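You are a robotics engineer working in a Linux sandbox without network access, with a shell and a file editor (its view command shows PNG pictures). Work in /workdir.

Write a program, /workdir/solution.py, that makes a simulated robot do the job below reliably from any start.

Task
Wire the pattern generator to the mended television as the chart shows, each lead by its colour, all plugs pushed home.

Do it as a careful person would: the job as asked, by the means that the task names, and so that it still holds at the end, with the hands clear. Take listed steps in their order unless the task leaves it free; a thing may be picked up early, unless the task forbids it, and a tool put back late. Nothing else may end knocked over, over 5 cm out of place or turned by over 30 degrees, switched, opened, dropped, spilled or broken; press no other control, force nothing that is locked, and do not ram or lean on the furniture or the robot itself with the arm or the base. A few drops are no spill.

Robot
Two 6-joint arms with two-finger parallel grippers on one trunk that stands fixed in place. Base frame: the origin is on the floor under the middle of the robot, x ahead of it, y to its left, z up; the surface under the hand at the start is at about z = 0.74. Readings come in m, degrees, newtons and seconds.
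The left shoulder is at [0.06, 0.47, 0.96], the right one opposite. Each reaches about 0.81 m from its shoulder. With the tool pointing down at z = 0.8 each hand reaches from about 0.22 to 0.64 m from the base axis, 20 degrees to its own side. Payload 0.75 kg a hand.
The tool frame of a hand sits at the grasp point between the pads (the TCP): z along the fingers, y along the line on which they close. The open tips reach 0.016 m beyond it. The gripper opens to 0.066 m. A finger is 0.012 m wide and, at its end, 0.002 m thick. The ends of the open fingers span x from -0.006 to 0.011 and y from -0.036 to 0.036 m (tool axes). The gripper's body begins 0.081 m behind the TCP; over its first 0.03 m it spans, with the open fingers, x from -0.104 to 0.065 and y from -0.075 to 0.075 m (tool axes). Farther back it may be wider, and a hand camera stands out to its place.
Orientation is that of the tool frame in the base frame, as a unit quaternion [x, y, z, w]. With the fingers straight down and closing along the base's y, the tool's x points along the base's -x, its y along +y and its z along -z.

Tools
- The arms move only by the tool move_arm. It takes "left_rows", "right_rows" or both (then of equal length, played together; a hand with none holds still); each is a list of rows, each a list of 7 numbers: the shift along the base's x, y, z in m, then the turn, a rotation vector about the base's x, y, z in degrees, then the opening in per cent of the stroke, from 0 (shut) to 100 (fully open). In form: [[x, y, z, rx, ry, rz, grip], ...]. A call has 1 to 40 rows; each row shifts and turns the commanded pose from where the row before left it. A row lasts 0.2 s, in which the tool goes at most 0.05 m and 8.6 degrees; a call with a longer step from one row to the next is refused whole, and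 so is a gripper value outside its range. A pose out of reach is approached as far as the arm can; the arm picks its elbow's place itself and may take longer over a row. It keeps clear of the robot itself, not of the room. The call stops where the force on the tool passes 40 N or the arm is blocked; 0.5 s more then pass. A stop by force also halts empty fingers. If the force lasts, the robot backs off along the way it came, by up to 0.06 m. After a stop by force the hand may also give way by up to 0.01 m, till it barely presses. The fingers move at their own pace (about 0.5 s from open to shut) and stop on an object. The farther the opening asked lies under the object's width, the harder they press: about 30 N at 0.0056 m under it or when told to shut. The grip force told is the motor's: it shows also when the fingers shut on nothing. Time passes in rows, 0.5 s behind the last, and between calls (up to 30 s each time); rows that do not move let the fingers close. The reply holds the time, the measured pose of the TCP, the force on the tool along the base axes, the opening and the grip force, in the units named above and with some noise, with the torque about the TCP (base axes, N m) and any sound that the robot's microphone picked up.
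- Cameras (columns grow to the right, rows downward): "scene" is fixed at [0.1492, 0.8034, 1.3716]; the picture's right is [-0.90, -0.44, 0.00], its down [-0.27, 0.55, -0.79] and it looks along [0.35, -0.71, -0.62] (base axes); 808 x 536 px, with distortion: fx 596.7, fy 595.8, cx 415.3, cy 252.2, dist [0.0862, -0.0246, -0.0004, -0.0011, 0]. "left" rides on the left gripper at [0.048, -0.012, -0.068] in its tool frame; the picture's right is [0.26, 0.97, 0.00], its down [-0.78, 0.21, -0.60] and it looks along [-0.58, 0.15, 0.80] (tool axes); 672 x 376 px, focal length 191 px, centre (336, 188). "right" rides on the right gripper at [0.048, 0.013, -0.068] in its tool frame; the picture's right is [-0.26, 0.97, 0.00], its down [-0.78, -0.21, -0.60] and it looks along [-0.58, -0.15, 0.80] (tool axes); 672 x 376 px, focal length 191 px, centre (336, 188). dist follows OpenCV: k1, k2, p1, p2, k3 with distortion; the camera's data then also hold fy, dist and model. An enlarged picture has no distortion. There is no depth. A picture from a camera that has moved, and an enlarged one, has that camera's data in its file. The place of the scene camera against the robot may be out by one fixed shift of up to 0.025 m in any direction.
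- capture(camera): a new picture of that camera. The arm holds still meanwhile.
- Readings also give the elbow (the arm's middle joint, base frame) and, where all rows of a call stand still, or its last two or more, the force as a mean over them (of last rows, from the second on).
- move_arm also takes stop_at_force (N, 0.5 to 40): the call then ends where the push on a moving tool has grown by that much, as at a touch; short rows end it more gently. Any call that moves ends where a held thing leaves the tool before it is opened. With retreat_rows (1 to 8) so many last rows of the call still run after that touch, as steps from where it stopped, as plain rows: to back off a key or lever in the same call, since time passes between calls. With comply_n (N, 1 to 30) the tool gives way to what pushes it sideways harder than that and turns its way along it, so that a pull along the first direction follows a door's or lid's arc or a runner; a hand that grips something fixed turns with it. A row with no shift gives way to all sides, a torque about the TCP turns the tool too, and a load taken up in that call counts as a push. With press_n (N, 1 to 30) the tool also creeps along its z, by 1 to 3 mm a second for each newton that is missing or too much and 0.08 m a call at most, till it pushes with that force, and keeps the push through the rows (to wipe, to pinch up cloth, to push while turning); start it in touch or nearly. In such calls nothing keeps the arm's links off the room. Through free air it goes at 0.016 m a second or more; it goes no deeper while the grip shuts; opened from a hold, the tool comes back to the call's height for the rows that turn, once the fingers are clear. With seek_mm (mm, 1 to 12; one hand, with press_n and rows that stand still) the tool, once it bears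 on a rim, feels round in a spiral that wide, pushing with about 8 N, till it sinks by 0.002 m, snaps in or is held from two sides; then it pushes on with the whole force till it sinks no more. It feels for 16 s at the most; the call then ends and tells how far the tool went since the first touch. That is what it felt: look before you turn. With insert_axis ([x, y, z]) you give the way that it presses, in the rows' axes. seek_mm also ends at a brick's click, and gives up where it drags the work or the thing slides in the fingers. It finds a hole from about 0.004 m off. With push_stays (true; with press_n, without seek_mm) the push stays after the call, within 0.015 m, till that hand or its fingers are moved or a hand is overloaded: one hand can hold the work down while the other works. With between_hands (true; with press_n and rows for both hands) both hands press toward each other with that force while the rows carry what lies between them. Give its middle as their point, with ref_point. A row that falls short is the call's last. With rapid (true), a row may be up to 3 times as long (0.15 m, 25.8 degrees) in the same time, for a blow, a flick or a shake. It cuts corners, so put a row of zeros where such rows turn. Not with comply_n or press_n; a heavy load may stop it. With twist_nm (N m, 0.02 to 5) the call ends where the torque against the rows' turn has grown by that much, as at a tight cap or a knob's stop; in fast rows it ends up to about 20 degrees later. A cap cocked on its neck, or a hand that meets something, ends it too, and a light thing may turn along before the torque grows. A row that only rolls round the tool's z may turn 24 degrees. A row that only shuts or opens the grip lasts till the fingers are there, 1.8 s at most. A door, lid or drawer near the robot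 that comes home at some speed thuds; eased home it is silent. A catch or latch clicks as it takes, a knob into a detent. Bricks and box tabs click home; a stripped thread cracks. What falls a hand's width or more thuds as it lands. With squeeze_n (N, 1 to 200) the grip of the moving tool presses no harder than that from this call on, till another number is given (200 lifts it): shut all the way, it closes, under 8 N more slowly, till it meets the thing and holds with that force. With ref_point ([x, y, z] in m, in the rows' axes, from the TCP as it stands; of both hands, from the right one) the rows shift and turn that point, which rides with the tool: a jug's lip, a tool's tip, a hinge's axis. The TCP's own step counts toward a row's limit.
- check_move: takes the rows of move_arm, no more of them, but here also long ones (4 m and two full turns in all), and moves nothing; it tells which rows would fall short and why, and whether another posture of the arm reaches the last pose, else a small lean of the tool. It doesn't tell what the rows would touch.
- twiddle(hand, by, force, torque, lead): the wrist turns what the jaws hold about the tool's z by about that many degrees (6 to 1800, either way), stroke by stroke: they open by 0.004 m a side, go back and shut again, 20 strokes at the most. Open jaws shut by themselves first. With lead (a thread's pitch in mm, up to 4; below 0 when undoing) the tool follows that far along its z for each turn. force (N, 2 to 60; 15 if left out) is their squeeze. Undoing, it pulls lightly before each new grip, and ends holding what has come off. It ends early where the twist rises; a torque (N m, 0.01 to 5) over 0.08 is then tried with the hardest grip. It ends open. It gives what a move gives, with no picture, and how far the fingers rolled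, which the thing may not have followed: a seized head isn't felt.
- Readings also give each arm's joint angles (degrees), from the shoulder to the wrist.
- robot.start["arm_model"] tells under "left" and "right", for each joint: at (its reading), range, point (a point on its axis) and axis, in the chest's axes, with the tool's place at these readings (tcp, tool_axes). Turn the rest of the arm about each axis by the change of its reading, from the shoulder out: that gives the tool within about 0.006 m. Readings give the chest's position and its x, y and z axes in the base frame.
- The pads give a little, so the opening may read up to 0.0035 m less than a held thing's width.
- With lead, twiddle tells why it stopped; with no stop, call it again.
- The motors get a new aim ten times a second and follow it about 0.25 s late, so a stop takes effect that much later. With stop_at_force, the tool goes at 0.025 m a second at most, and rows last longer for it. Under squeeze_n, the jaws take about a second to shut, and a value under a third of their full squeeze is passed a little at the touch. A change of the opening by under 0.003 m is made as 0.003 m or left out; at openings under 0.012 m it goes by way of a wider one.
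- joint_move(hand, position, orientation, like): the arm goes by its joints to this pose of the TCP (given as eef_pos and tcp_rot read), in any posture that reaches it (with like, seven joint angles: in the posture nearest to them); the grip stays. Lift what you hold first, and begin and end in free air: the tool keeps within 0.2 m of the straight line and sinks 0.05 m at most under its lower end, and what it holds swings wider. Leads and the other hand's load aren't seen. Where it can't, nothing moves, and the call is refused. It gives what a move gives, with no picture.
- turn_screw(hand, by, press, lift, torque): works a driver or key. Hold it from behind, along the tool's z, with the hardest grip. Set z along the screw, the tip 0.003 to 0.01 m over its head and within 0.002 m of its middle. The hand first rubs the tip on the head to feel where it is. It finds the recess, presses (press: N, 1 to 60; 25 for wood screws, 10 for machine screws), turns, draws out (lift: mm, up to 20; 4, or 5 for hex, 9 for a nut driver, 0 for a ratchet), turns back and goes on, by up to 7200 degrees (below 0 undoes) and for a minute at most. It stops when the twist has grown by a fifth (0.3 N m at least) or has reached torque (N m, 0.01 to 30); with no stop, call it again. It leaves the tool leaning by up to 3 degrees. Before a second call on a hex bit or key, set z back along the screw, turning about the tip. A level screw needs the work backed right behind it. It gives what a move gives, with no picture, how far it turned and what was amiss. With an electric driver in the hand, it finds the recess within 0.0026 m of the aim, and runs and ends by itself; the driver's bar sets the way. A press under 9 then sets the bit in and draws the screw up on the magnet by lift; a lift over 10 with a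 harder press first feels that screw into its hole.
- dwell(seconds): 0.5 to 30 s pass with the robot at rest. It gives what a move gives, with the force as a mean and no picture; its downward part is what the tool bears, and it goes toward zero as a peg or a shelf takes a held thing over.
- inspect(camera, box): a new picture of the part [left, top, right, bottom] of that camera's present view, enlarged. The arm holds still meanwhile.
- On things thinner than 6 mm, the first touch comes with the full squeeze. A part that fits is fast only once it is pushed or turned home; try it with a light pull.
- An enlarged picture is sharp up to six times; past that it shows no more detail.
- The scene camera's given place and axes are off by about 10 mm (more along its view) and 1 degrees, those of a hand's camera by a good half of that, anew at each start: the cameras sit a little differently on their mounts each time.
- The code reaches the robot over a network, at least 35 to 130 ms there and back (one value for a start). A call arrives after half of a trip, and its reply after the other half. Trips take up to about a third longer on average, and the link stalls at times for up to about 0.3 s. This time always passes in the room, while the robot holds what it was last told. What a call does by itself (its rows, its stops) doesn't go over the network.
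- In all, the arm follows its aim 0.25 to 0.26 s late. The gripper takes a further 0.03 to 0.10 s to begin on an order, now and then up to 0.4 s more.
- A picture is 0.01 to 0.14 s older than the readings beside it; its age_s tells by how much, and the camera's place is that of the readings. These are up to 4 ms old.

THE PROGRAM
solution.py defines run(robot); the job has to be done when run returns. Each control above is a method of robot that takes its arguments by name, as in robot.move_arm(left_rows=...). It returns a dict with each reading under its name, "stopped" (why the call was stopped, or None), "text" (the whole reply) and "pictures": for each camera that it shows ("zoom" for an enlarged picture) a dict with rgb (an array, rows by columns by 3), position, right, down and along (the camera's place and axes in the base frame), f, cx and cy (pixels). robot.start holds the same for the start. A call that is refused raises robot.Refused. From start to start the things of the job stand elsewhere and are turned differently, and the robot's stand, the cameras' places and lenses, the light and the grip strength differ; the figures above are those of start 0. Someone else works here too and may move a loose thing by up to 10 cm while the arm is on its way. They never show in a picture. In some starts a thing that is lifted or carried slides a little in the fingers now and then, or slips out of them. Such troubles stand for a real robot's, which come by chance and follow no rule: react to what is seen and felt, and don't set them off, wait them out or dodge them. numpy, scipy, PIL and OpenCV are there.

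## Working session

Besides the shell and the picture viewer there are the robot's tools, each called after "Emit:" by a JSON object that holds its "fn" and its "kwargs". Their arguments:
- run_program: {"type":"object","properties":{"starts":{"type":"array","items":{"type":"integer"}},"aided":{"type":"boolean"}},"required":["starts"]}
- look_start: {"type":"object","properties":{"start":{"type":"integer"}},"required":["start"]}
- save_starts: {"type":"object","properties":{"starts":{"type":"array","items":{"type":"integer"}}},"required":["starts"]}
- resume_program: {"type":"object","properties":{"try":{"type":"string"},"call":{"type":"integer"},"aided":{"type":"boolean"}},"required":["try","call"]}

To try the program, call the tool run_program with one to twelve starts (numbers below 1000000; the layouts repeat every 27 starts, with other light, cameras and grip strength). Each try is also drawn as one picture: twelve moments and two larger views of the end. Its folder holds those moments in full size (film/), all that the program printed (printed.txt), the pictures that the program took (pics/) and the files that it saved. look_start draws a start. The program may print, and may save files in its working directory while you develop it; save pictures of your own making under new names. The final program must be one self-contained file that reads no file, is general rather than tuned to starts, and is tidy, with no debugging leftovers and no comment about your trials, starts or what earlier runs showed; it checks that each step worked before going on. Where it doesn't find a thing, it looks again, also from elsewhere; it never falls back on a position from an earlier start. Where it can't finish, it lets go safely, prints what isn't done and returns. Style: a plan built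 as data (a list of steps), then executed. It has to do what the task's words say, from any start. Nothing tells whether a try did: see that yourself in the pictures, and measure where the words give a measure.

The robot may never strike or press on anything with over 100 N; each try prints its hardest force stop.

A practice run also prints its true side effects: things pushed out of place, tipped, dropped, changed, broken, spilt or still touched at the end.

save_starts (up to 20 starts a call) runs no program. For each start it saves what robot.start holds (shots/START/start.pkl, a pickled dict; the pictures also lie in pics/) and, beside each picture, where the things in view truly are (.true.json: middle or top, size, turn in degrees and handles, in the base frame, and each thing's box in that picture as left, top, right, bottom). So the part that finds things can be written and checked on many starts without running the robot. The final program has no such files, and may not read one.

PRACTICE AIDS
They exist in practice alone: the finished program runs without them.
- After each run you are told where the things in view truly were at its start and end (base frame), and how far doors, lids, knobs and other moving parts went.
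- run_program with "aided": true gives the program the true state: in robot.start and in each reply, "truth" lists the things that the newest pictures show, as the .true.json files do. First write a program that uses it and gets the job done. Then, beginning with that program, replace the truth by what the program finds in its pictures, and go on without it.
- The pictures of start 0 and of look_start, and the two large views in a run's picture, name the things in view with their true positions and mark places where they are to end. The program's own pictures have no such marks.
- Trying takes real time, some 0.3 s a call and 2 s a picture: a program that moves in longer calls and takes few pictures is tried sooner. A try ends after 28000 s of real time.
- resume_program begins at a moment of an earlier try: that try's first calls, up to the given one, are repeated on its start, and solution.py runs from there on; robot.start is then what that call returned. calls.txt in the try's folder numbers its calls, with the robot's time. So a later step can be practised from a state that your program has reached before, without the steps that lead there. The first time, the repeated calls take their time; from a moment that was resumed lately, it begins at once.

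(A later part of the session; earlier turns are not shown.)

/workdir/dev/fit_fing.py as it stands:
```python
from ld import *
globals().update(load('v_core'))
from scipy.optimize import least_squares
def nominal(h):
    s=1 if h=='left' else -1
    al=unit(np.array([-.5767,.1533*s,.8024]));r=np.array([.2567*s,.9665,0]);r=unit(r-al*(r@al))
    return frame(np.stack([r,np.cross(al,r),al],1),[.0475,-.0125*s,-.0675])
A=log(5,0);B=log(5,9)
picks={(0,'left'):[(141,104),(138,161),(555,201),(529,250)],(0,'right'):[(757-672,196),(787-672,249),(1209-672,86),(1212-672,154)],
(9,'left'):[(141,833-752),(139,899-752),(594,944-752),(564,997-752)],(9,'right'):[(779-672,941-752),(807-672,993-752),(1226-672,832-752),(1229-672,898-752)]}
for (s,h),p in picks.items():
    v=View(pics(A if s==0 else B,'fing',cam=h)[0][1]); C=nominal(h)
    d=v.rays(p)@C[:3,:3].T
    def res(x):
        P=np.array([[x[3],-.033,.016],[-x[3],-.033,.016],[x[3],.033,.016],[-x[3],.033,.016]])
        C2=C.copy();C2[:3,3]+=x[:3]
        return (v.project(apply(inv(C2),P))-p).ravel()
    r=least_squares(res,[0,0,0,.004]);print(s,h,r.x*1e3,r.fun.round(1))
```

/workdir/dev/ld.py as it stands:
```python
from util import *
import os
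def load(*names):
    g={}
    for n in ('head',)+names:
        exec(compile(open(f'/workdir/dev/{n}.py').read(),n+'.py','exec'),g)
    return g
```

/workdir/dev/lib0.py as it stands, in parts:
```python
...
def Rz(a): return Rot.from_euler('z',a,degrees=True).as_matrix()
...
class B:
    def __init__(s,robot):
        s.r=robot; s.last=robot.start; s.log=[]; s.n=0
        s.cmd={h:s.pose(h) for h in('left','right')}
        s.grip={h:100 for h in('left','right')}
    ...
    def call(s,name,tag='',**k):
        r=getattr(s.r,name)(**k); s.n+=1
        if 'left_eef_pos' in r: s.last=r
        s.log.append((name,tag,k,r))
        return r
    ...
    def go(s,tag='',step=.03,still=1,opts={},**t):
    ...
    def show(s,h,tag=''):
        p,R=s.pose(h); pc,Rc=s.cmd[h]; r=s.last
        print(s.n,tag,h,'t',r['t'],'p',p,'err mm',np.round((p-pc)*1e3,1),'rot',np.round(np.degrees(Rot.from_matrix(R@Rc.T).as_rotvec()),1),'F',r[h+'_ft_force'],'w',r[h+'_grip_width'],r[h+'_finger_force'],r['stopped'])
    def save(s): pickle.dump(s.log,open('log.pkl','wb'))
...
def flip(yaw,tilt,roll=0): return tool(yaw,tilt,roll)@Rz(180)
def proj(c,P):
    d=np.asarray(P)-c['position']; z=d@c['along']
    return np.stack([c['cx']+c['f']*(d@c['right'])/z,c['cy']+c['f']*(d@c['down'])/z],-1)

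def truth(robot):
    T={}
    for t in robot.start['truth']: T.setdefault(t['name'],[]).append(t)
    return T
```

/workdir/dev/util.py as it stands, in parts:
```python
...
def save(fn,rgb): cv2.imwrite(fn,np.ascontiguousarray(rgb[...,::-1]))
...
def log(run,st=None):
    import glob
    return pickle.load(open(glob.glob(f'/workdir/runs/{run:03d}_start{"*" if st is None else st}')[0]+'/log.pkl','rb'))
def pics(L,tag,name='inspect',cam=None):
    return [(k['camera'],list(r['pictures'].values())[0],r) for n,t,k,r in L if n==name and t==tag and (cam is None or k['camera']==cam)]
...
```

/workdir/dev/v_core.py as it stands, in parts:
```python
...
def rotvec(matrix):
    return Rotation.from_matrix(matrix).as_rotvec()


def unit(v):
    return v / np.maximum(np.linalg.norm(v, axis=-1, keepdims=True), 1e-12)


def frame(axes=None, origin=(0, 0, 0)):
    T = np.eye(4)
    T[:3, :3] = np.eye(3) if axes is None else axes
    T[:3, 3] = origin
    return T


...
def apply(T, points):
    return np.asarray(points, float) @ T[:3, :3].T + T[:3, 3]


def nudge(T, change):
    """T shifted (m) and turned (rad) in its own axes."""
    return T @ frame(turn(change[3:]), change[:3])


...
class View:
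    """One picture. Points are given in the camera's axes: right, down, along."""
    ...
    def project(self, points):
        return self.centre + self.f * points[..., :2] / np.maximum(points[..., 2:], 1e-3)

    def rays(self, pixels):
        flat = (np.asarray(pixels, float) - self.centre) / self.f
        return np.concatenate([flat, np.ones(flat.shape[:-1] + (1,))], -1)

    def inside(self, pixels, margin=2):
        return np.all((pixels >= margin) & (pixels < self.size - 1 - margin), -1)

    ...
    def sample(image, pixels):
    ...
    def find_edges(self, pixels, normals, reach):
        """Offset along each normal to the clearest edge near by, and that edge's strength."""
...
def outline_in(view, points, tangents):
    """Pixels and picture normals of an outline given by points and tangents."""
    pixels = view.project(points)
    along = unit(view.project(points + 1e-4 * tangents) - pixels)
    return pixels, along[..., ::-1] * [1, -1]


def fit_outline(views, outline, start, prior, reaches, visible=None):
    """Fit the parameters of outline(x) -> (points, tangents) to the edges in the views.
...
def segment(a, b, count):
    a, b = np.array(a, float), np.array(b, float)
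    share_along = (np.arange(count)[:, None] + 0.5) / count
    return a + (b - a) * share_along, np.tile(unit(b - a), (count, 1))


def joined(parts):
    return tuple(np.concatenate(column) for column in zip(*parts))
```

View /tmp/a.png

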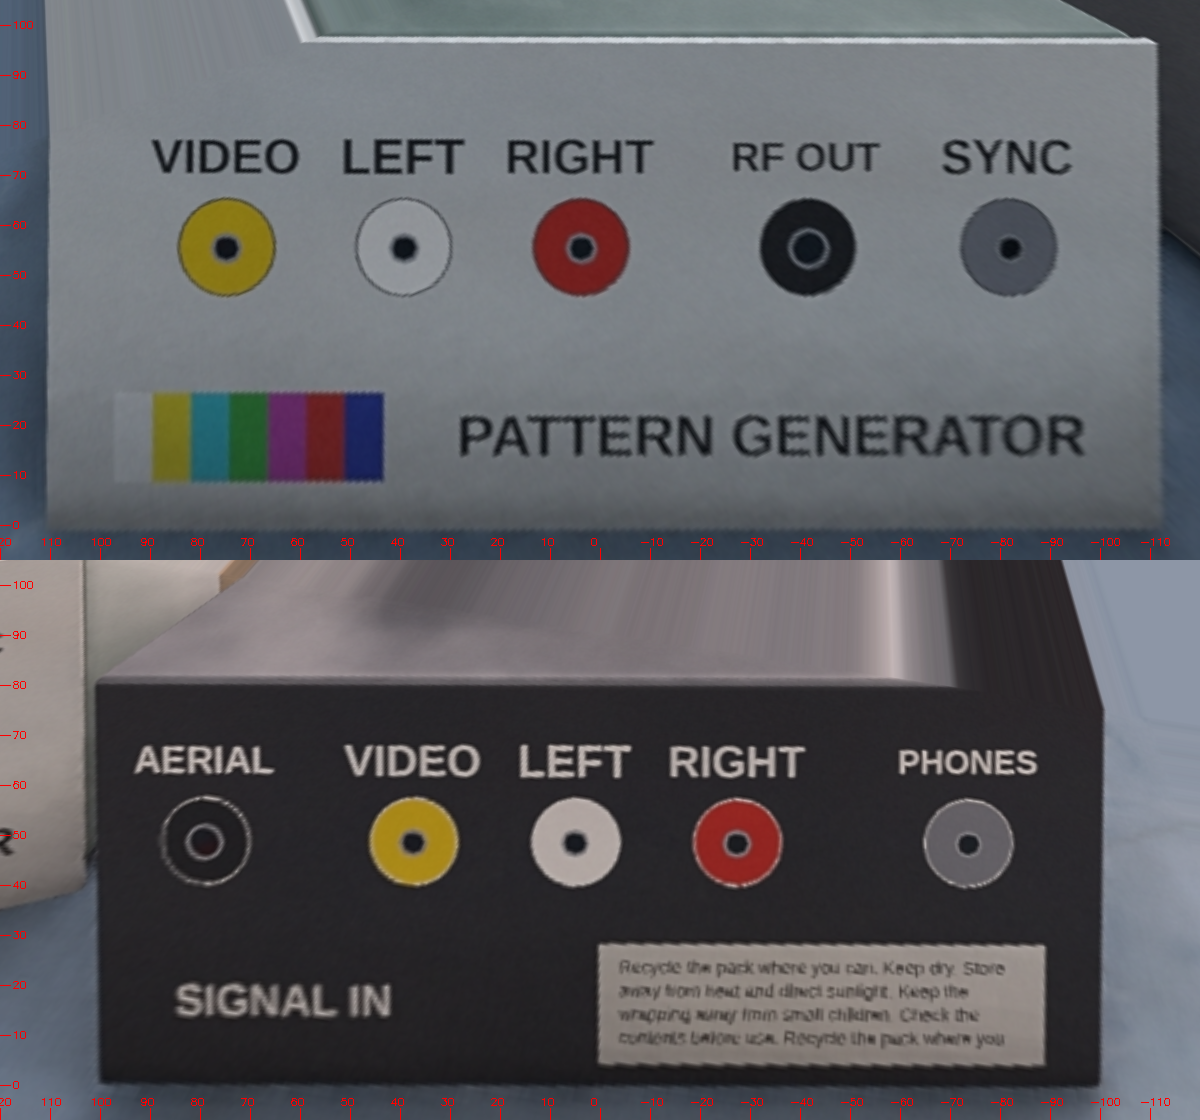

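```bash
cd /workdir/dev; cat > v_panel.py <<'E'
# ---------------------------------------------------------------- socket panels

PAINT = {"yellow": (200, 170, 30), "white": (205, 205, 205), "red": (180, 45, 40),
         "black": (35, 35, 38), "grey": (110, 110, 122)}
DISC = 9.7


class Panel:
    """The face of a device. Its axes: x into the face, y to the left, z up; sizes in mm."""

    def __init__(self, size, ground, ink, height, sockets, patches, words, bulk):
        self.width, self.top = size
        self.height, self.sockets, self.patches, self.bulk = height, sockets, patches, bulk
        half = self.width / 2
        parts = [self._line((half, 0), (half, self.top), 14),
                 self._line((-half, 0), (-half, self.top), 14),
                 self._line((half, 0), (-half, 0), 20),
                 self._line((half, self.top), (-half, self.top), 30)]
        for y, _ in sockets.values():
            angle = np.linspace(0, 2 * np.pi, 28, endpoint=False)
            spoke = np.stack([0 * angle, np.cos(angle), np.sin(angle)], 1)
            parts.append((([0, y, height] + DISC * spoke) / 1000, np.cross(spoke, [1, 0, 0])))
        for y0, y1, z0, z1, _ in patches:
            count = int((y0 - y1) / 3)
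            parts += [self._line((y0, z0), (y1, z0), count), self._line((y0, z1), (y1, z1), count),
                      self._line((y0, z0), (y0, z1), 5), self._line((y1, z0), (y1, z1), 5)]
        self.outline = joined(parts)
        self.template = self._draw(ground, ink, words)

    @staticmethod
    def _line(a, b, count):
        return segment(np.r_[0, a] / 1000, np.r_[0, b] / 1000, count)

    def _draw(self, ground, ink, words):
        """The face as seen from the front, one pixel to the millimetre."""
        def at(y, z):
            return round(4 * (self.width / 2 - y)), round(4 * (self.top - z))

        face = np.full((4 * self.top, 4 * self.width, 3), ground, np.uint8)
        for y0, y1, z0, z1, paint in self.patches:
            cv2.rectangle(face, at(y0, z0), at(y1, z1), paint, -1)
        for y0, y1, z0, z1 in words:
            cv2.rectangle(face, at(y0, z0), at(y1, z1), (ground + ink) // 2 * np.ones(3), -1)
        for y, colour in self.sockets.values():
            cv2.circle(face, at(y, self.height), round(4 * DISC), PAINT[colour], -1)
            cv2.circle(face, at(y, self.height), 10, (25, 25, 25), -1)
        return cv2.resize(face, (self.width, self.top), interpolation=cv2.INTER_AREA)

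    def socket(self, name):
        """Frame of a socket's mouth in the panel's axes."""
        return frame(origin=np.array([0, self.sockets[name][0], self.height]) / 1000)

    @staticmethod
    def _detail(image):
        image = image.astype(np.float32)
        tone = np.sqrt(cv2.GaussianBlur(image, (0, 0), 0.8) + 4)
        tone -= 0.6 * tone.mean(2, keepdims=True)
        return tone - cv2.GaussianBlur(tone, (0, 0), 7)

    def search(self, view, guess, margin, scales, turns, visible):
        """Likely poses of the face in the camera's axes, by matching its look, best first."""
        small = cv2.resize(self.template, None, fx=0.5, fy=0.5, interpolation=cv2.INTER_AREA)
        template = self._detail(small)[1:-1, 1:-1]
        y, z = np.meshgrid(self.width / 2 + margin[0] - 1 - np.arange(0, self.width + 2 * margin[0], 2),
                           self.top + margin[1] - 1 - np.arange(0, self.top + 2 * margin[1], 2))
        grid = np.stack([0 * y, y, z], -1) / 1000
        middle = frame(origin=(0, 0, self.height / 1000))
        blur = max(0.3, 0.0007 * view.f / np.linalg.norm(guess[:3, 3]))
        smooth = cv2.GaussianBlur(view.image, (0, 0), blur)
        matches = []
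        for angles in turns:
            for scale in scales:
                pose = guess @ middle @ frame(rot("xyz", angles))
                pose[:3, 3] *= scale
                pose = pose @ inv(middle)
                points = apply(pose, grid)
                pixels = view.project(points)
                seen = (view.inside(pixels) & visible(points)).astype(np.float32)
                detail = self._detail(view.sample(smooth, pixels))
                detail *= cv2.erode(seen, np.ones((3, 3)))[..., None]
                fit = cv2.matchTemplate(detail, template, cv2.TM_CCORR)
                power = cv2.boxFilter((detail ** 2).sum(2), -1, template.shape[1::-1], anchor=(0, 0),
                                      normalize=False)[:fit.shape[0], :fit.shape[1]]
                whole = (template ** 2).sum()
                _, score, _, (col, row) = cv2.minMaxLoc(fit / np.sqrt((power + 0.05 * whole) * whole))
                shift = np.array([0, margin[0] - 2 * (col - 1), margin[1] - 2 * (row - 1)]) / 1000
                matches.append((score, pose @ frame(origin=shift)))
        return sorted(matches, key=lambda m: -m[0])

    def refine(self, view, guess, visible, slack=0.05):
        """Pose of the face fitted to its edges, and the share of them that were met."""
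        middle = frame(origin=(0, 0, self.height / 1000))

        def pose(x):
            return nudge(guess @ middle, x) @ inv(middle)

        def outline(x):
            T = pose(x)
            return apply(T, self.outline[0]), self.outline[1] @ T[:3, :3].T

        per_mm = 0.001 * view.f / np.linalg.norm((guess @ middle)[:3, 3])
        reaches = np.maximum(np.array([3, 2.5, 2, 1.5, 1, 0.6, 0.5]) * per_mm, 2)
        spread = np.array([0.01, 0.01, 0.01, slack, slack, slack])
        x, met = fit_outline([view], outline, np.zeros(6), lambda x: x / spread, reaches, visible)
        return pose(x), np.nansum(met) / max(np.isfinite(met).sum(), 0.6 * met.size)


BARS = ((190, 175, 40), (40, 170, 175), (50, 150, 55), (165, 60, 165), (170, 50, 50), (50, 55, 170))
PANELS = {
    "generator": Panel(
        size=(220, 95), ground=175, ink=35, height=55.5,
        sockets={"VIDEO": (74.5, "yellow"), "LEFT": (39.5, "white"), "RIGHT": (4.5, "red"),
                 "RF OUT": (-40.5, "black"), "SYNC": (-80.5, "grey")},
        patches=[(89 - 7.6 * k, 81.4 - 7.6 * k, 9.3, 26.7, paint) for k, paint in enumerate(BARS)],
        words=[(89, 60, 70, 77), (51, 27, 70, 77), (19, -10, 70, 77), (-26, -55, 70, 76),
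               (-67, -93, 70, 77), (28, -95, 14, 22)],
        bulk=[((0, -110, 0), (152, 110, 96))]),
    "television": Panel(
        size=(216, 87), ground=45, ink=205, height=52.3,
        sockets={"AERIAL": (85, "black"), "VIDEO": (40, "yellow"), "LEFT": (5, "white"),
                 "RIGHT": (-30, "red"), "PHONES": (-80, "grey")},
        patches=[(0.3, -96.3, 4.2, 30.4, (175, 175, 175))],
        words=[(100, 71, 67, 73), (55, 26, 66, 74), (17, -7, 66, 74), (-15, -44, 66, 74),
               (-64, -95, 67, 73), (92, 45, 14, 22)],
        bulk=[((0, -109, 0), (90, 109, 88)), ((35, -90, 0), (272, 90, 185)),
              ((90, -132, 0), (272, 132, 244))]),
}
E
cat > fit_pan1.py <<'E'
from ld import *
globals().update(load('v_core','v_panel'))
import itertools,time
exec(open('fit_fing.py').read().split('A=log')[0].split('import least_squares')[1])
cal={(0,'left'):[1.0,-3.0,-5.5],(0,'right'):[-4.3,2.7,1.3],(9,'left'):[-5.2,-2.,.7],(9,'right'):[-5.2,1.5,-.7]}
tru={0:{'gen':(.581,.176,20),'tv':(.627,-.111,-1)},9:{'gen':(.603,.07,8),'tv':(.671,-.234,-9)}}
out=[];ims=[]
for s in(0,9):
    L=log(5,s)
    for tag,name,d in(('gen','generator',.076),('tv','television',.136)):
        x,y,yaw=tru[s][tag];P=frame(rot('z',yaw),np.array([x,y,.74])-rot('z',yaw)@[d,0,0]);pn=PANELS[name]
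        for h,c,r in pics(L,tag):
            v=View(c);C=frame(Rotation.from_matrix(np.stack([c['right'],c['down'],c['along']],1)).as_matrix(),c['position'])
            Tool=C@inv(nominal(h)); C=Tool@frame(None,np.array(cal[s,h])/1e3)@nominal(h)
            vis=lambda p:np.ones(p.shape[:-1],bool)
            t0=time.time()
            m=pn.search(v,inv(C)@P,(60,60),np.exp(np.linspace(-.4,.4,13)),list(itertools.product((-4,0,4),(0,),(-5,0,5))),vis)
            t1=time.time()
            T,q=pn.refine(v,m[0][1],vis);T,q=pn.refine(v,T,vis)
            Ct=P@inv(T); Tt=Ct@inv(frame(None,np.array(cal[s,h])/1e3)@nominal(h))
            print(s,h,f'{m[0][0]:.2f} {q:.2f} {t1-t0:.1f}s','pos',((Tt-Tool)[:3,3]*1e3).round(1),'rot',np.degrees(rotvec(Tt[:3,:3]@Tool[:3,:3].T)).round(1),'tool',np.degrees(rotvec(Tool[:3,:3].T@Tt[:3,:3])).round(1))
            out.append((s,name,h,c,T))
            im=v.rgb.copy()
            for u in v.project(apply(T,pn.outline[0])): cv2.circle(im,tuple(int(round(k)) for k in u),1,(0,255,0),-1)
            ims.append(im[:260])
pickle.dump(out,open('/tmp/pan.pkl','wb'))
save('/tmp/a.png',grid([ims[i] for i in(0,4,5,9,14,19)],2))
E
python3 fit_pan1.py
```

```text
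0 left 0.88 0.99 0.6s pos [-5.  -8.7  0.6] rot [-3.7 -0.8  0.9] tool [-2.1 -0.5 -3.2]
0 left 0.84 0.93 0.6s pos [-4.6 -8.3  0.8] rot [-3.8 -0.5  0.8] tool [-2.1 -0.8 -3.1]
0 left 0.80 0.92 0.6s pos [-4.9 -9.4  1.5] rot [-3.6  0.1  1.1] tool [-2.2 -0.5 -3.1]
0 left 0.88 0.99 0.7s pos [-4.3 -7.  -0.2] rot [-3.5 -1.6  0.5] tool [-2.1 -0.8 -3.2]
0 left 0.75 0.96 0.6s pos [-2.3 -7.5  1.5] rot [-3.5 -1.1  1.4] tool [-2.5 -0.3 -3. ]
0 right 0.80 1.00 0.6s pos [-11.3  20.3  -1.2] rot [ 1.4 -0.4  4.8] tool [ 4.3  0.5 -2.5]
0 right 0.82 0.94 0.6s pos [-13.6  20.9  -3.5] rot [ 1.1 -0.3  4.9] tool [ 4.2  0.4 -2.7]
0 right 0.83 0.99 0.6s pos [-15.1  20.5  -3. ] rot [ 1.2 -0.3  5. ] tool [ 4.   0.7 -3.2]
0 right 0.79 0.95 0.7s pos [-10.3  20.4  -2.6] rot [ 1.3 -0.5  4.6] tool [ 4.4  0.3 -2. ]
0 right 0.77 0.99 0.6s pos [-7.3 19.7  0. ] rot [ 1.8 -1.9  4.4] tool [ 3.6  2.  -2.9]
9 left 0.78 1.00 0.7s pos [-3.9  4.3 -6.1] rot [-3.5  3.3  4. ] tool [ 0.6 -3.9 -4.9]
9 left 0.79 0.99 0.7s pos [-3.5  6.5 -4.5] rot [-3.9  3.5  4.2] tool [ 0.5 -4.1 -5.2]
9 left 0.81 0.99 0.7s pos [-3.   5.3 -1.2] rot [-3.8  3.   4.8] tool [-0.3 -2.7 -6.3]
9 left 0.77 0.94 0.6s pos [-2.9  6.  -7.3] rot [-3.8  3.6  3.4] tool [ 1.1 -4.9 -3.7]
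9 left 0.66 0.99 0.7s pos [-2.1  2.5 -1.5] rot [-4.1  2.5  4.3] tool [-1.3 -3.3 -5.4]
9 right 0.80 1.00 0.6s pos [  4.4 -11.1  -5.2] rot [ 0.5  0.8 -1.2] tool [-0.5 -0.9  1.1]
9 right 0.81 0.91 0.6s pos [  4.6 -12.1  -4.2] rot [ 0.4 -0.  -1.3] tool [-0.6 -0.1  1.3]
9 right 0.82 0.91 0.6s pos [  7.  -10.1  -3.6] rot [ 1.2 -0.3 -1.3] tool [0.1 0.3 1.7]
9 right 0.82 1.00 0.6s pos [  2.8 -12.6  -4.9] rot [ 0.1  1.  -1.3] tool [-1.2 -1.   0.6]
9 right 0.80 0.97 0.6s pos [ 3.9 -8.4 -4.3] rot [ 1.   0.4 -1. ] tool [ 0.4 -0.6  1.3]
```

View /tmp/a.png

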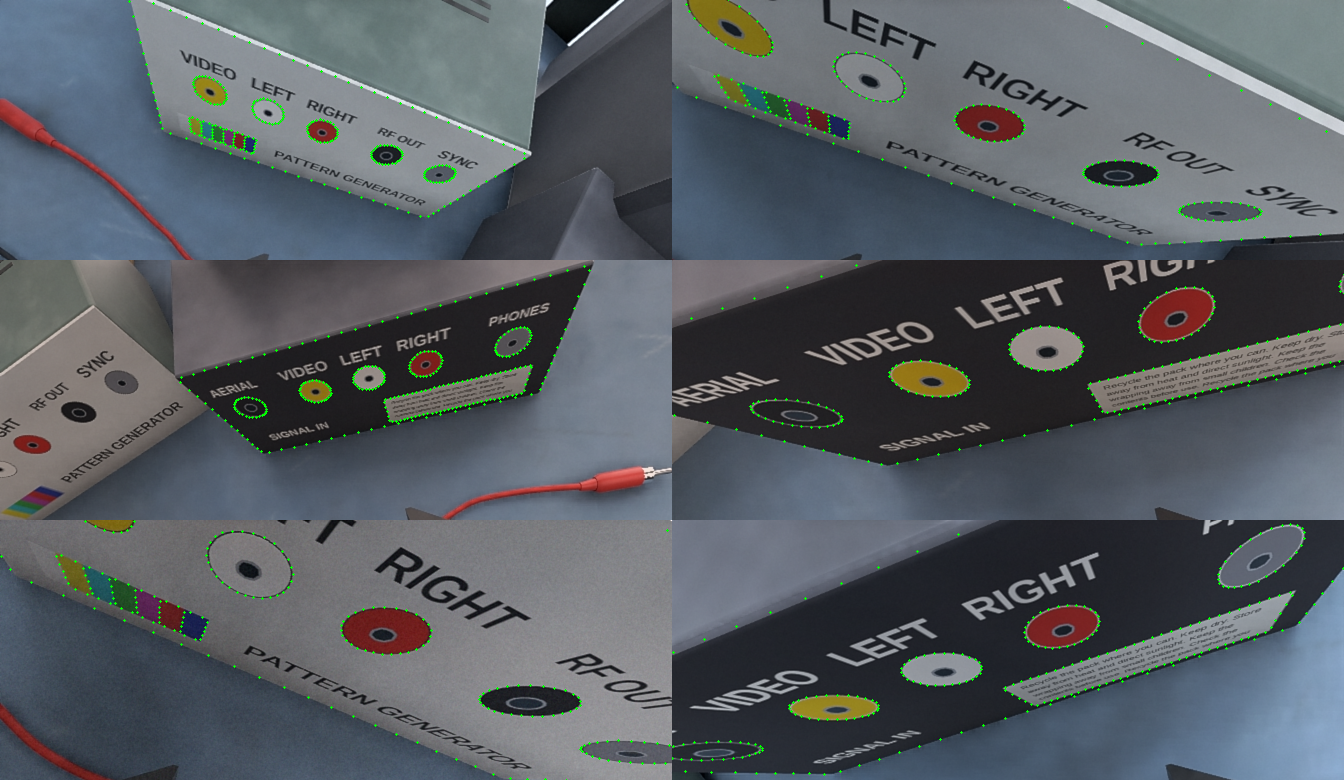

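```bash
cd /workdir/dev; cat > fit_pan2.py <<'E'
from ld import *
globals().update(load('v_core','v_panel'))
from scipy.optimize import least_squares
D=pickle.load(open('/tmp/pan.pkl','rb'))
for name in PANELS:
    pn=PANELS[name];S=[(View(c),T) for s,n,h,c,T in D if n==name]
    ys=[y for y,_ in pn.sockets.values()]; gen=name=='generator'
    p=pn.patches; iy=0 if gen else 1
    sh0=dict(yl=pn.width/2,yr=-pn.width/2,top=pn.top,xtop=0,xbot=0,h=pn.height,r=9.7,xd=0,xh=0,ya=ys[iy],yb=ys[3] if gen else ys[0],yc=ys[4],p0=p[0][0],p1=p[-1][1],z0=p[0][2],z1=p[0][3],xp=0,rh=2.4,rb=3.3)
    keys=list(sh0)
    def model(sv):
        s=dict(zip(keys,sv));L=lambda a,b,n:segment(np.array(a)/1e3,np.array(b)/1e3,n)
        parts=[L((0,s['yl'],0),(0,s['yl'],s['top']),14),L((0,s['yr'],0),(0,s['yr'],s['top']),14),L((s['xbot'],s['yl'],0),(s['xbot'],s['yr'],0),20),L((s['xtop'],s['yl'],s['top']),(s['xtop'],s['yr'],s['top']),30)]
        for k,y in enumerate((s['ya'],s['ya']-35,s['ya']-70,s['yb'],s['yc'])):
            for r,x,n in((s['r'],s['xd'],28),(s['rb'] if k==3 else s['rh'],s['xh'],14)):
                a=np.linspace(0,2*np.pi,n,endpoint=False);sp=np.stack([0*a,np.cos(a),np.sin(a)],1)
                parts.append((([x,y,s['h']]+r*sp)/1e3,np.cross(sp,[1,0,0])))
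        x=s['xp'];parts+=[L((x,s['p0'],z),(x,s['p1'],z),20) for z in(s['z0'],s['z1'])]
        parts+=[L((x,y,s['z0']),(x,y,s['z1']),6) for y in np.linspace(s['p0'],s['p1'],7 if gen else 2)]
        return joined(parts)
    sv=np.array(list(sh0.values()),float);s0=sv.copy();X=np.zeros((len(S),6))
    for reach in(4,3,2,2,2):
        obs=[]
        for (v,T),x in zip(S,X):
            P,t=model(sv);Tt=nudge(T,x*1e-3);px,n=outline_in(v,apply(Tt,P),t@Tt[:3,:3].T);o,st=v.find_edges(px,n,reach)
            obs.append((px+n*o[:,None],n,v.inside(px)*st/(st+1)*(st>.45)))
        def res(z):
            sv=z[:len(keys)];P=model(sv)[0]
            return np.concatenate([((v.project(apply(nudge(T,x*1e-3),P))-tg)*n).sum(1)*w for (v,T),x,(tg,n,w) in zip(S,z[len(keys):].reshape(-1,6),obs)]+[(sv-s0)*.3,[(sv[0]+sv[1])*10,sv[3]*10,sv[4]*10]])
        r=least_squares(res,np.r_[sv,X.ravel()],loss='soft_l1',f_scale=.3,max_nfev=20);sv=r.x[:len(keys)];X=r.x[len(keys):].reshape(-1,6)
    print(name,{k:round(float(x),2) for k,x in zip(keys,sv)},np.median(abs(r.fun)))
A=log(5,0);B=log(5,9)
ims=[p['rgb'][:,136:536] for L in(A,B) for t in('black','yellow') for _,p,_ in [pics(L,t)[i] for i in(0,3)]]
save('/tmp/a.png',grid(ims,4))
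E
python3 fit_pan2.py
```

```text
generator {'yl': 110.17, 'yr': -110.17, 'top': 95.14, 'xtop': 0.01, 'xbot': 0.0, 'h': 54.99, 'r': 9.63, 'xd': 0.06, 'xh': -0.35, 'ya': 75.15, 'yb': -39.92, 'yc': -80.02, 'p0': 89.51, 'p1': 44.16, 'z0': 9.56, 'z1': 26.57, 'xp': 0.03, 'rh': 2.14, 'rb': 2.94} 0.11911495699913446
television {'yl': 108.94, 'yr': -108.94, 'top': 87.53, 'xtop': -0.0, 'xbot': -0.02, 'h': 53.72, 'r': 9.74, 'xd': -0.43, 'xh': -0.83, 'ya': 40.07, 'yb': 84.99, 'yc': -79.93, 'p0': 0.17, 'p1': -96.78, 'z0': 4.92, 'z1': 31.55, 'xp': -0.39, 'rh': 2.15, 'rb': 2.87} 0.104665090707424
```

View /tmp/a.png

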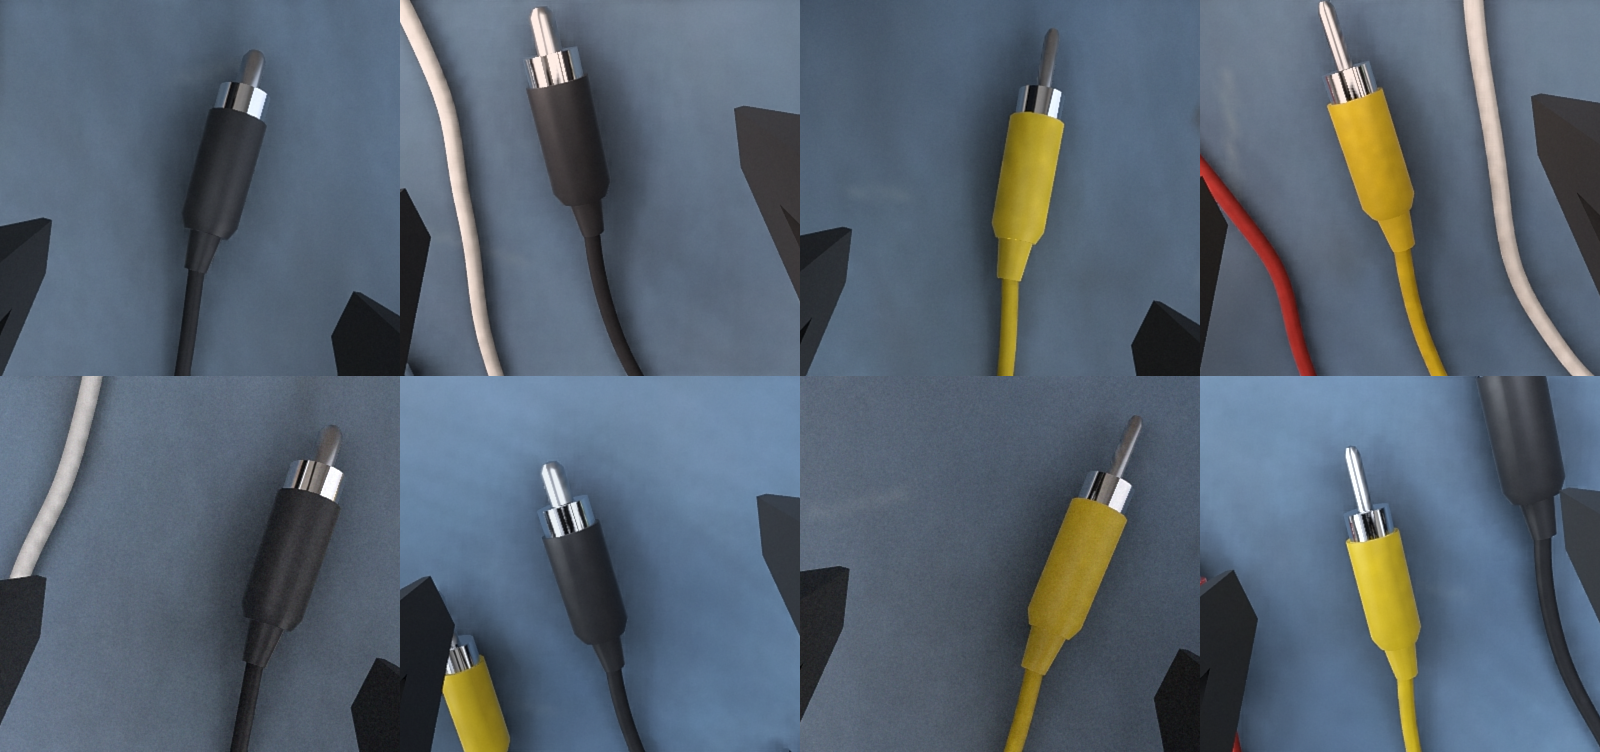

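```bash
cd /workdir/dev; python3 - <<'E'
s=open('v_panel.py').read()
s=s.replace('''size=(220, 95), ground=175, ink=35, height=55.5,
        sockets={"VIDEO": (74.5, "yellow"), "LEFT": (39.5, "white"), "RIGHT": (4.5, "red"),
                 "RF OUT": (-40.5, "black"), "SYNC": (-80.5, "grey")},
        patches=[(89 - 7.6 * k, 81.4 - 7.6 * k, 9.3, 26.7, paint) for k, paint in enumerate(BARS)],''','''size=(220, 95), rim=(0.0, 0.0, 95.1), ground=175, ink=35,
        sockets={"VIDEO": (75, "yellow"), "LEFT": (40, "white"), "RIGHT": (5, "red"),
                 "RF OUT": (-40, "black"), "SYNC": (-80, "grey")},
        patches=[(89.4 - 7.56 * k, 81.84 - 7.56 * k, 9.55, 26.55, paint)
                 for k, paint in enumerate(BARS)],''')
s=s.replace('size=(216, 87), ground=45, ink=205, height=52.3,','size=(218, 89), rim=(0.4, 1.3, 88.8), ground=45, ink=205,')
s=s.replace('(0.3, -96.3, 4.2, 30.4, (175, 175, 175))','(0.15, -96.8, 6.2, 32.85, (175, 175, 175))')
s=s.replace('''words=[(100, 71, 67, 73), (55, 26, 66, 74), (17, -7, 66, 74), (-15, -44, 66, 74),
               (-64, -95, 67, 73), (92, 45, 14, 22)]''','''words=[(100, 71, 69, 75), (55, 26, 69, 76), (17, -7, 69, 76), (-15, -44, 69, 76),
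               (-64, -95, 69, 75), (92, 45, 16, 24)]''')
s=s.replace('''size, ground, ink, height, sockets, patches, words, bulk):
        self.width, self.top = size
        self.height, self.sockets, self.patches, self.bulk = height, sockets, patches, bulk
        half = self.width / 2
        parts = [self._line((half, 0), (half, self.top), 14),
                 self._line((-half, 0), (-half, self.top), 14),
                 self._line((half, 0), (-half, 0), 20),
                 self._line((half, self.top), (-half, self.top), 30)]
''','''size, rim, ground, ink, sockets, patches, words, bulk):
        self.width, self.top = size
        self.sockets, self.patches, self.bulk = sockets, patches, bulk
        half, (depth, low, high) = self.width / 2, rim
        parts = [self._line((half, low), (half, high), 14, depth),
                 self._line((-half, low), (-half, high), 14, depth),
                 self._line((half, low), (-half, low), 20, depth),
                 self._line((half, high), (-half, high), 30, depth)]
''').replace('[0, y, height]','[0, y, SOCKET_HEIGHT]').replace('self.height','SOCKET_HEIGHT').replace('DISC = 9.7','DISC, SOCKET_HEIGHT = 9.68, 55')
s=s.replace('''def _line(a, b, count):
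        return segment(np.r_[0, a] / 1000, np.r_[0, b] / 1000, count)''','''def _line(a, b, count, depth=0):
        return segment(np.r_[depth, a] / 1000, np.r_[depth, b] / 1000, count)''')
open('v_panel.py','w').write(s)
E
cat > fit_plug.py <<'E'
from ld import *
globals().update(load('v_core'))
from scipy.optimize import least_squares
A=log(5,0);B=log(5,9)
def outline(T,s):
    # plug frame: origin at tip, x forward
    eye=inv(T)[:3,3]; up=unit(eye*[0,1,1]); side=np.cross(up,[1,0,0]); X=np.array([1.,0,0]); parts=[]
    d=np.linalg.norm(eye[1:])
    for (a,ra),(b,rb),n in(((s['rp']+.5,s['rp']),(s['c']-2,s['rp']),8),((s['c']+.5,s['rc']),(s['b']-1,s['rc']),4),((s['b']+.5,s['rb']),(s['e']-.5,s['rb']),22),((s['e']+.3,s['rb']-(s['rb']-s['rf'])*.3/(s['f']-s['e'])),(s['f'],s['rf']),4),((s['f']+1,s['r1']),(s['L']-.5,s['r2']),8)):
        for k in(-1,1):
            pt=lambda a,r:(-a*X+r*(k*side+up*r/d/1e3))/1e3
            parts.append(segment(pt(a,ra),pt(b,rb),n))
    for a,r,n in((s['b'],s['rb'],12),(s['c'],s['rc'],8),(s['L'],s['r2'],4)):
        an=np.linspace(-1.1,1.1,n)[:,None];sp=up*np.cos(an)+side*np.sin(an)
        parts.append(((-a*X+r*sp)/1e3,np.cross(sp,X)))
    fw=unit(np.cross(side,unit(eye)));an=np.linspace(-1,1,7)[:,None];sp=fw*np.cos(an)+side*np.sin(an)
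    parts.append(((-s['rp']*X+s['rp']*sp)/1e3,side*np.cos(an)-fw*np.sin(an)))
    P,t=joined(parts);return apply(T,P),t@T[:3,:3].T
pk={'black':[((254,50),(196,272)),((541-400,7),(594-400,236)),((331,425-376),(254,666-376)),((551-400,461-376),(613-400,670-376))],
'yellow':[((1053-800,28),(1009-800,281)),((1325-1200,1),(1405-1200,249)),((1137-800,415-376),(1031-800,673-376)),((1352-1200,446-376),(1408-1200,679-376))]}
ims=[]
for col,s in(('black',dict(L=52,rp=2.4,c=8,rc=5.7,b=14,rb=7,e=40,f=44,rf=4.8,r1=3.6,r2=2.7)),('yellow',dict(L=56,rp=1.6,c=14,rc=5,b=20,rb=6.2,e=44,f=48,rf=4.5,r1=3.5,r2=2.7))):
    keys=list(s);s0=np.array(list(s.values()),float);sv=s0.copy();S=[]
    cs=[pics(L,col)[i][1] for L in(A,B) for i in(0,3)]
    for c,(a,b) in zip(cs,pk[col]):
        v=View(c);up=np.array([c['right'][2],c['down'][2],c['along'][2]]);r=v.rays(np.array([a,b])+[136,0]);p=r/-(r@up)[:,None];p*=s['L']/1e3/np.linalg.norm(p[0]-p[1])
        x=unit(p[0]-p[1]);y=unit(np.cross(up,x));S.append((v,frame(np.stack([x,y,np.cross(x,y)],1),p[0])))
    X=np.zeros((4,5));pose=lambda T,x:nudge(T,np.r_[x[:3],0,x[3]*10,x[4]*10]*1e-3)
    for reach in(7,5,4,3,2,2):
        obs=[]
        for (v,T),x in zip(S,X):
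            px,n=outline_in(v,*outline(pose(T,x),dict(zip(keys,sv))));o,st=v.find_edges(px,n,reach)
            obs.append((px+n*o[:,None],n,v.inside(px)*st/(st+1)*(st>.45)))
        def res(z):
            sv=z[:len(keys)];Xx=z[len(keys):].reshape(-1,5)
            return np.concatenate([((v.project(outline(pose(T,x),dict(zip(keys,sv)))[0])-tg)*n).sum(1)*w for (v,T),x,(tg,n,w) in zip(S,Xx,obs)]+[(sv-s0)*.2,[(sv[0]-s0[0])*30],Xx[:,3]*.03])
        r=least_squares(res,np.r_[sv,X.ravel()],loss='soft_l1',f_scale=.3,max_nfev=30);sv=r.x[:len(keys)];X=r.x[len(keys):].reshape(-1,5)
    print(col,{k:round(float(x),2) for k,x in zip(keys,sv)},np.median(abs(r.fun)),'pitch',X[:,3]*.573)
    for (v,T),x in list(zip(S,X))[1:3]:
        im=cv2.resize(v.rgb,None,fx=2,fy=2,interpolation=cv2.INTER_CUBIC);px=v.project(outline(pose(T,x),dict(zip(keys,sv)))[0])*2+.5
        for u in px: cv2.circle(im,tuple(int(round(k)) for k in u),1,(0,255,0),-1)
        m=int(px[:,0].mean());ims.append(im[:640,m-150:m+150])
save('/tmp/a.png',grid(ims,4))
E
python3 fit_plug.py
```

```text
black {'L': 52.0, 'rp': 2.32, 'c': 9.28, 'rc': 5.99, 'b': 15.32, 'rb': 6.84, 'e': 40.13, 'f': 45.01, 'rf': 4.2, 'r1': 3.41, 'r2': 2.73} 0.19465010796897292 pitch [-3.5746 -3.5262 -1.5921 -2.0068]
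yellow {'L': 56.0, 'rp': 1.53, 'c': 13.75, 'rc': 5.22, 'b': 19.72, 'rb': 6.24, 'e': 44.29, 'f': 48.0, 'rf': 4.11, 'r1': 3.81, 'r2': 2.93} 0.10238718606992583 pitch [-2.8348 -1.5171 -5.6372 -0.8301]
```

View /tmp/a.png

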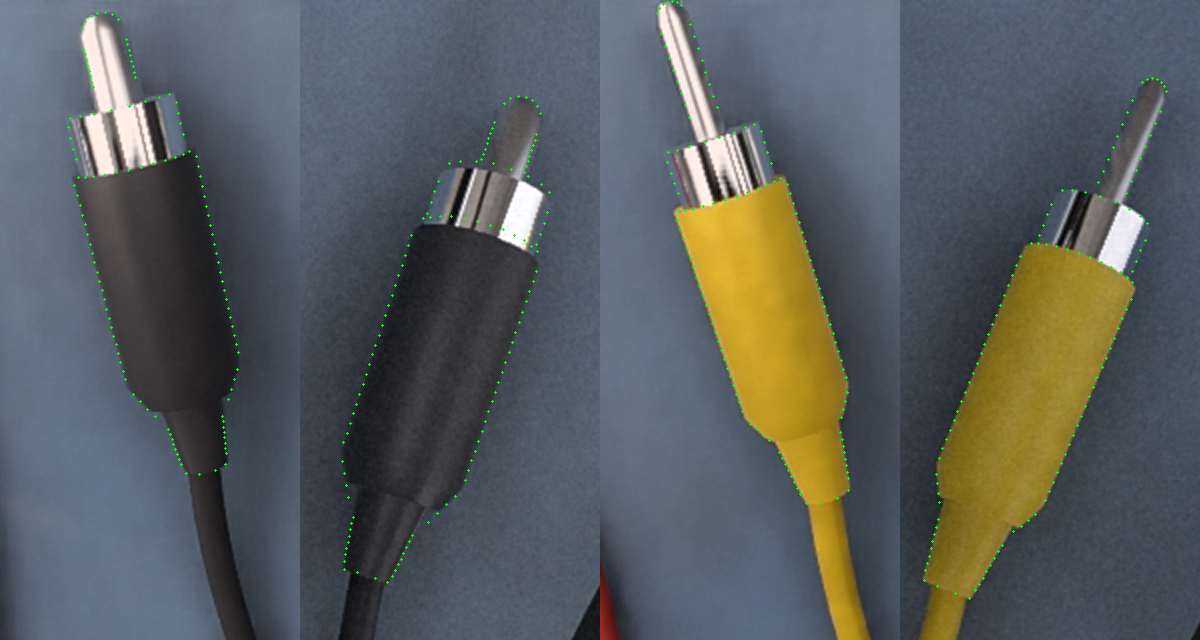

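```bash
cd /workdir; sed -i "s/        print(s.n,tag,h/        if s.v: print(s.n,tag,h/; s/s.log=\[\]; s.n=0/s.log=[]; s.n=0; s.v=False/" dev/lib0.py
cat > dev/e4.py <<'E'
def run(robot):
    b=B(robot); T=truth(robot)
    def zoom(h,P,half,tag):
        R=b.pose(h)
        c=b.call('capture',tag,camera=h)['pictures'][h]; H,W=c['rgb'].shape[:2]
        u,v=proj(c,P); hv=half*H/W
        u=np.clip(u,half,W-half);v=np.clip(v,hv,H-hv)
        b.call('inspect',tag,camera=h,box=[int(u-half),int(v-hv),int(u+half),int(v+hv)])
    try:
        g=T['pattern generator'][0];t=T['mended television'][0]
        gy=g['yaw']+90;ty=t['yaw']+90
        gp=np.r_[g['centre'][:2],.79]-Rz(gy)@[.076,0,0]; tp=np.r_[t['centre'][:2],.79]-Rz(ty)@[.136,0,0]
        L=np.array([.33,.25,.88]);Rr=np.array([.33,-.4,.88])
        b.go('t',left=(L,flip(90,10),100),right=(Rr,flip(-90,10),100))
        for h in('left','right'):
            b.call('capture','fing',camera=h); b.call('inspect','fing',camera=h,box=[216,90,456,224])
        gy_,ty_=gp[1],tp[1]
        for x,y,z,yaw,tl,ro in((.33,-.03,.80,80,30,0),(.30,-.04,.86,70,25,10),(.36,-.02,.82,60,30,-15),(.32,.02,.90,45,30,0),(.33,.1,.92,10,35,0),(.34,.2,.90,-25,35,0),(.34,.15,.84,-15,35,10),(.38,.06,.82,0,35,-20),(.40,0,.81,0,30,0),(.39,-.05,.82,0,30,-20),(.33,0,.98,0,35,0),(.28,0,.94,0,40,0),(.35,.08,.83,20,35,15),(.33,-.03,.80,80,30,0)):
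            dx=min(gp[0],tp[0])-.49
            r=b.go('a',left=(np.array([x+min(dx,0),gy_+y+.03,z]),flip(yaw,tl,ro),30),right=(np.array([x+min(dx,0),ty_-y-.07,z]),flip(-yaw,tl,-ro),30))
            if r['stopped']: print(r['stopped'])
            zoom('left',gp,190,'gen');zoom('right',tp,190,'tv')
    finally: b.save()
E
cat dev/lib0.py dev/e4.py > solution.py
```

```text
(no output)
```

Emit:
{"fn": "run_program", "kwargs": {"starts": [0,5,20], "aided": true}}

```text
start 0: the program ran to its end; ended at 34 s after 75 calls; force stops 0; side effects: none; picture: runs/006_start0/film.png
truly, at the start (base frame, m): yellow lead middle [0.325, 0.134, 0.743]; yellow plug middle [0.267, 0.413, 0.746], turned 5.0 degrees; yellow plug middle [0.372, -0.147, 0.746], turned 5.0 degrees; white lead middle [0.32, -0.074, 0.743]; white plug middle [0.279, 0.21, 0.746], turned -172.0 degrees; white plug middle [0.368, -0.359, 0.746], turned 7.0 degrees; red lead middle [0.414, 0.034, 0.742]; red plug middle [0.418, 0.325, 0.746], turned -179.0 degrees; red plug middle [0.413, -0.257, 0.746], turned -179.0 degrees; black lead middle [0.32, 0.067, 0.742]; black plug middle [0.336, 0.354, 0.747], turned -2.0 degrees; black plug middle [0.309, -0.219, 0.747], turned 0.0 degrees; pattern generator middle [0.581, 0.176, 0.788], turned -70.0 degrees; mended television middle [0.627, -0.111, 0.862], turned -91.0 degrees; wiring chart middle [0.747, 0.238, 0.88], turned -92.0 degrees
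truly, at the end (base frame, m): yellow lead middle [0.325, 0.134, 0.743]; yellow plug middle [0.267, 0.413, 0.746], turned 5.0 degrees; yellow plug middle [0.372, -0.147, 0.746], turned 5.0 degrees; white lead middle [0.32, -0.074, 0.743]; white plug middle [0.279, 0.21, 0.746], turned -172.0 degrees; red lead middle [0.414, 0.034, 0.742]; red plug middle [0.418, 0.325, 0.746], turned -179.0 degrees; red plug middle [0.413, -0.257, 0.746], turned -179.0 degrees; black lead middle [0.32, 0.067, 0.742]; black plug middle [0.336, 0.354, 0.747], turned -2.0 degrees; black plug middle [0.309, -0.219, 0.747], turned 0.0 degrees; pattern generator middle [0.581, 0.176, 0.788], turned -70.0 degrees; mended television middle [0.627, -0.111, 0.862], turned -91.0 degrees; wiring chart middle [0.747, 0.238, 0.88], turned -92.0 degrees
truly, parts that move: brown flat box lid flap turns from 90 (shut) to 0 (open) degrees: 0 at the start, 0 to 0 on the way, 0 at the end

start 5: the program ran to its end; ended at 31 s after 75 calls; force stops 0; side effects: none; picture: runs/006_start5/film.png
truly, at the start (base frame, m): yellow lead middle [0.406, -0.059, 0.742]; yellow plug middle [0.436, 0.229, 0.746], turned -9.0 degrees; yellow plug middle [0.364, -0.345, 0.746], turned 176.0 degrees; white lead middle [0.23, 0.088, 0.742]; white plug middle [0.233, 0.379, 0.746], turned -1.0 degrees; white plug middle [0.229, -0.203, 0.746], turned -3.0 degrees; red lead middle [0.382, 0.083, 0.743]; red plug middle [0.343, 0.369, 0.746], turned 8.0 degrees; red plug middle [0.426, -0.201, 0.746], turned -167.0 degrees; black lead middle [0.315, -0.014, 0.742]; black plug middle [0.315, 0.274, 0.747], turned -1.0 degrees; black plug middle [0.317, -0.303, 0.747], turned 0.0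 degrees; pattern generator middle [0.579, 0.189, 0.788], turned -79.0 degrees; wiring chart middle [0.752, 0.261, 0.88], turned -89.0 degrees; mended television middle [0.621, -0.097, 0.862], turned -86.0 degrees
truly, at the end (base frame, m): yellow lead middle [0.406, -0.059, 0.742]; yellow plug middle [0.436, 0.229, 0.746], turned -9.0 degrees; white lead middle [0.23, 0.088, 0.742]; white plug middle [0.233, 0.379, 0.746], turned -1.0 degrees; white plug middle [0.229, -0.203, 0.746], turned -3.0 degrees; red lead middle [0.382, 0.083, 0.743]; red plug middle [0.343, 0.369, 0.746], turned 8.0 degrees; red plug middle [0.426, -0.201, 0.746], turned -167.0 degrees; black lead middle [0.315, -0.014, 0.742]; black plug middle [0.315, 0.274, 0.747], turned -1.0 degrees; black plug middle [0.317, -0.303, 0.747], turned 0.0 degrees; pattern generator middle [0.579, 0.189, 0.788], turned -79.0 degrees; mended television middle [0.621, -0.097, 0.862], turned -86.0 degrees; wiring chart middle [0.752, 0.261, 0.88], turned -89.0 degrees
truly, parts that move: brown flat box lid flap turns from 90 (shut) to 0 (open) degrees: 0 at the start, 0 to 0 on the way, 0 at the end

start 20: the program ran to its end; ended at 34 s after 75 calls; force stops 0; side effects: none; picture: runs/006_start20/film.png
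truly, at the start (base frame, m): yellow lead middle [0.357, -0.023, 0.742]; yellow plug middle [0.356, 0.265, 0.746], turned -5.0 degrees; yellow plug middle [0.367, -0.314, 0.746], turned -4.0 degrees; white lead middle [0.304, -0.112, 0.744]; white plug middle [0.282, 0.172, 0.746], turned 5.0 degrees; white plug middle [0.303, -0.394, 0.746], turned -178.0 degrees; red lead middle [0.399, 0.067, 0.742]; red plug middle [0.386, 0.357, 0.746], turned -146.0 degrees; red plug middle [0.412, -0.223, 0.746], turned -176.0 degrees; black lead middle [0.32, -0.013, 0.742]; black plug middle [0.329, 0.273, 0.747], turned -4.0 degrees; black plug middle [0.318, -0.295, 0.747], turned 9.0 degrees; pattern generator middle [0.561, 0.128, 0.788], turned -69.0 degrees; wiring chart middle [0.724, 0.269, 0.88], turned -92.0 degrees; mended television middle [0.612, -0.187, 0.862], turned -95.0 degrees
truly, at the end (base frame, m): yellow lead middle [0.357, -0.023, 0.742]; yellow plug middle [0.356, 0.265, 0.746], turned -5.0 degrees; yellow plug middle [0.367, -0.314, 0.746], turned -4.0 degrees; white lead middle [0.304, -0.112, 0.744]; white plug middle [0.282, 0.172, 0.746], turned 5.0 degrees; white plug middle [0.303, -0.394, 0.746], turned -178.0 degrees; red lead middle [0.399, 0.067, 0.742]; red plug middle [0.386, 0.357, 0.746], turned -146.0 degrees; red plug middle [0.412, -0.223, 0.746], turned -176.0 degrees; black lead middle [0.32, -0.013, 0.742]; black plug middle [0.329, 0.273, 0.747], turned -4.0 degrees; black plug middle [0.318, -0.295, 0.747], turned 9.0 degrees; pattern generator middle [0.561, 0.128, 0.788], turned -69.0 degrees; mended television middle [0.612, -0.187, 0.862], turned -95.0 degrees; wiring chart middle [0.724, 0.269, 0.88], turned -92.0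 degrees
```

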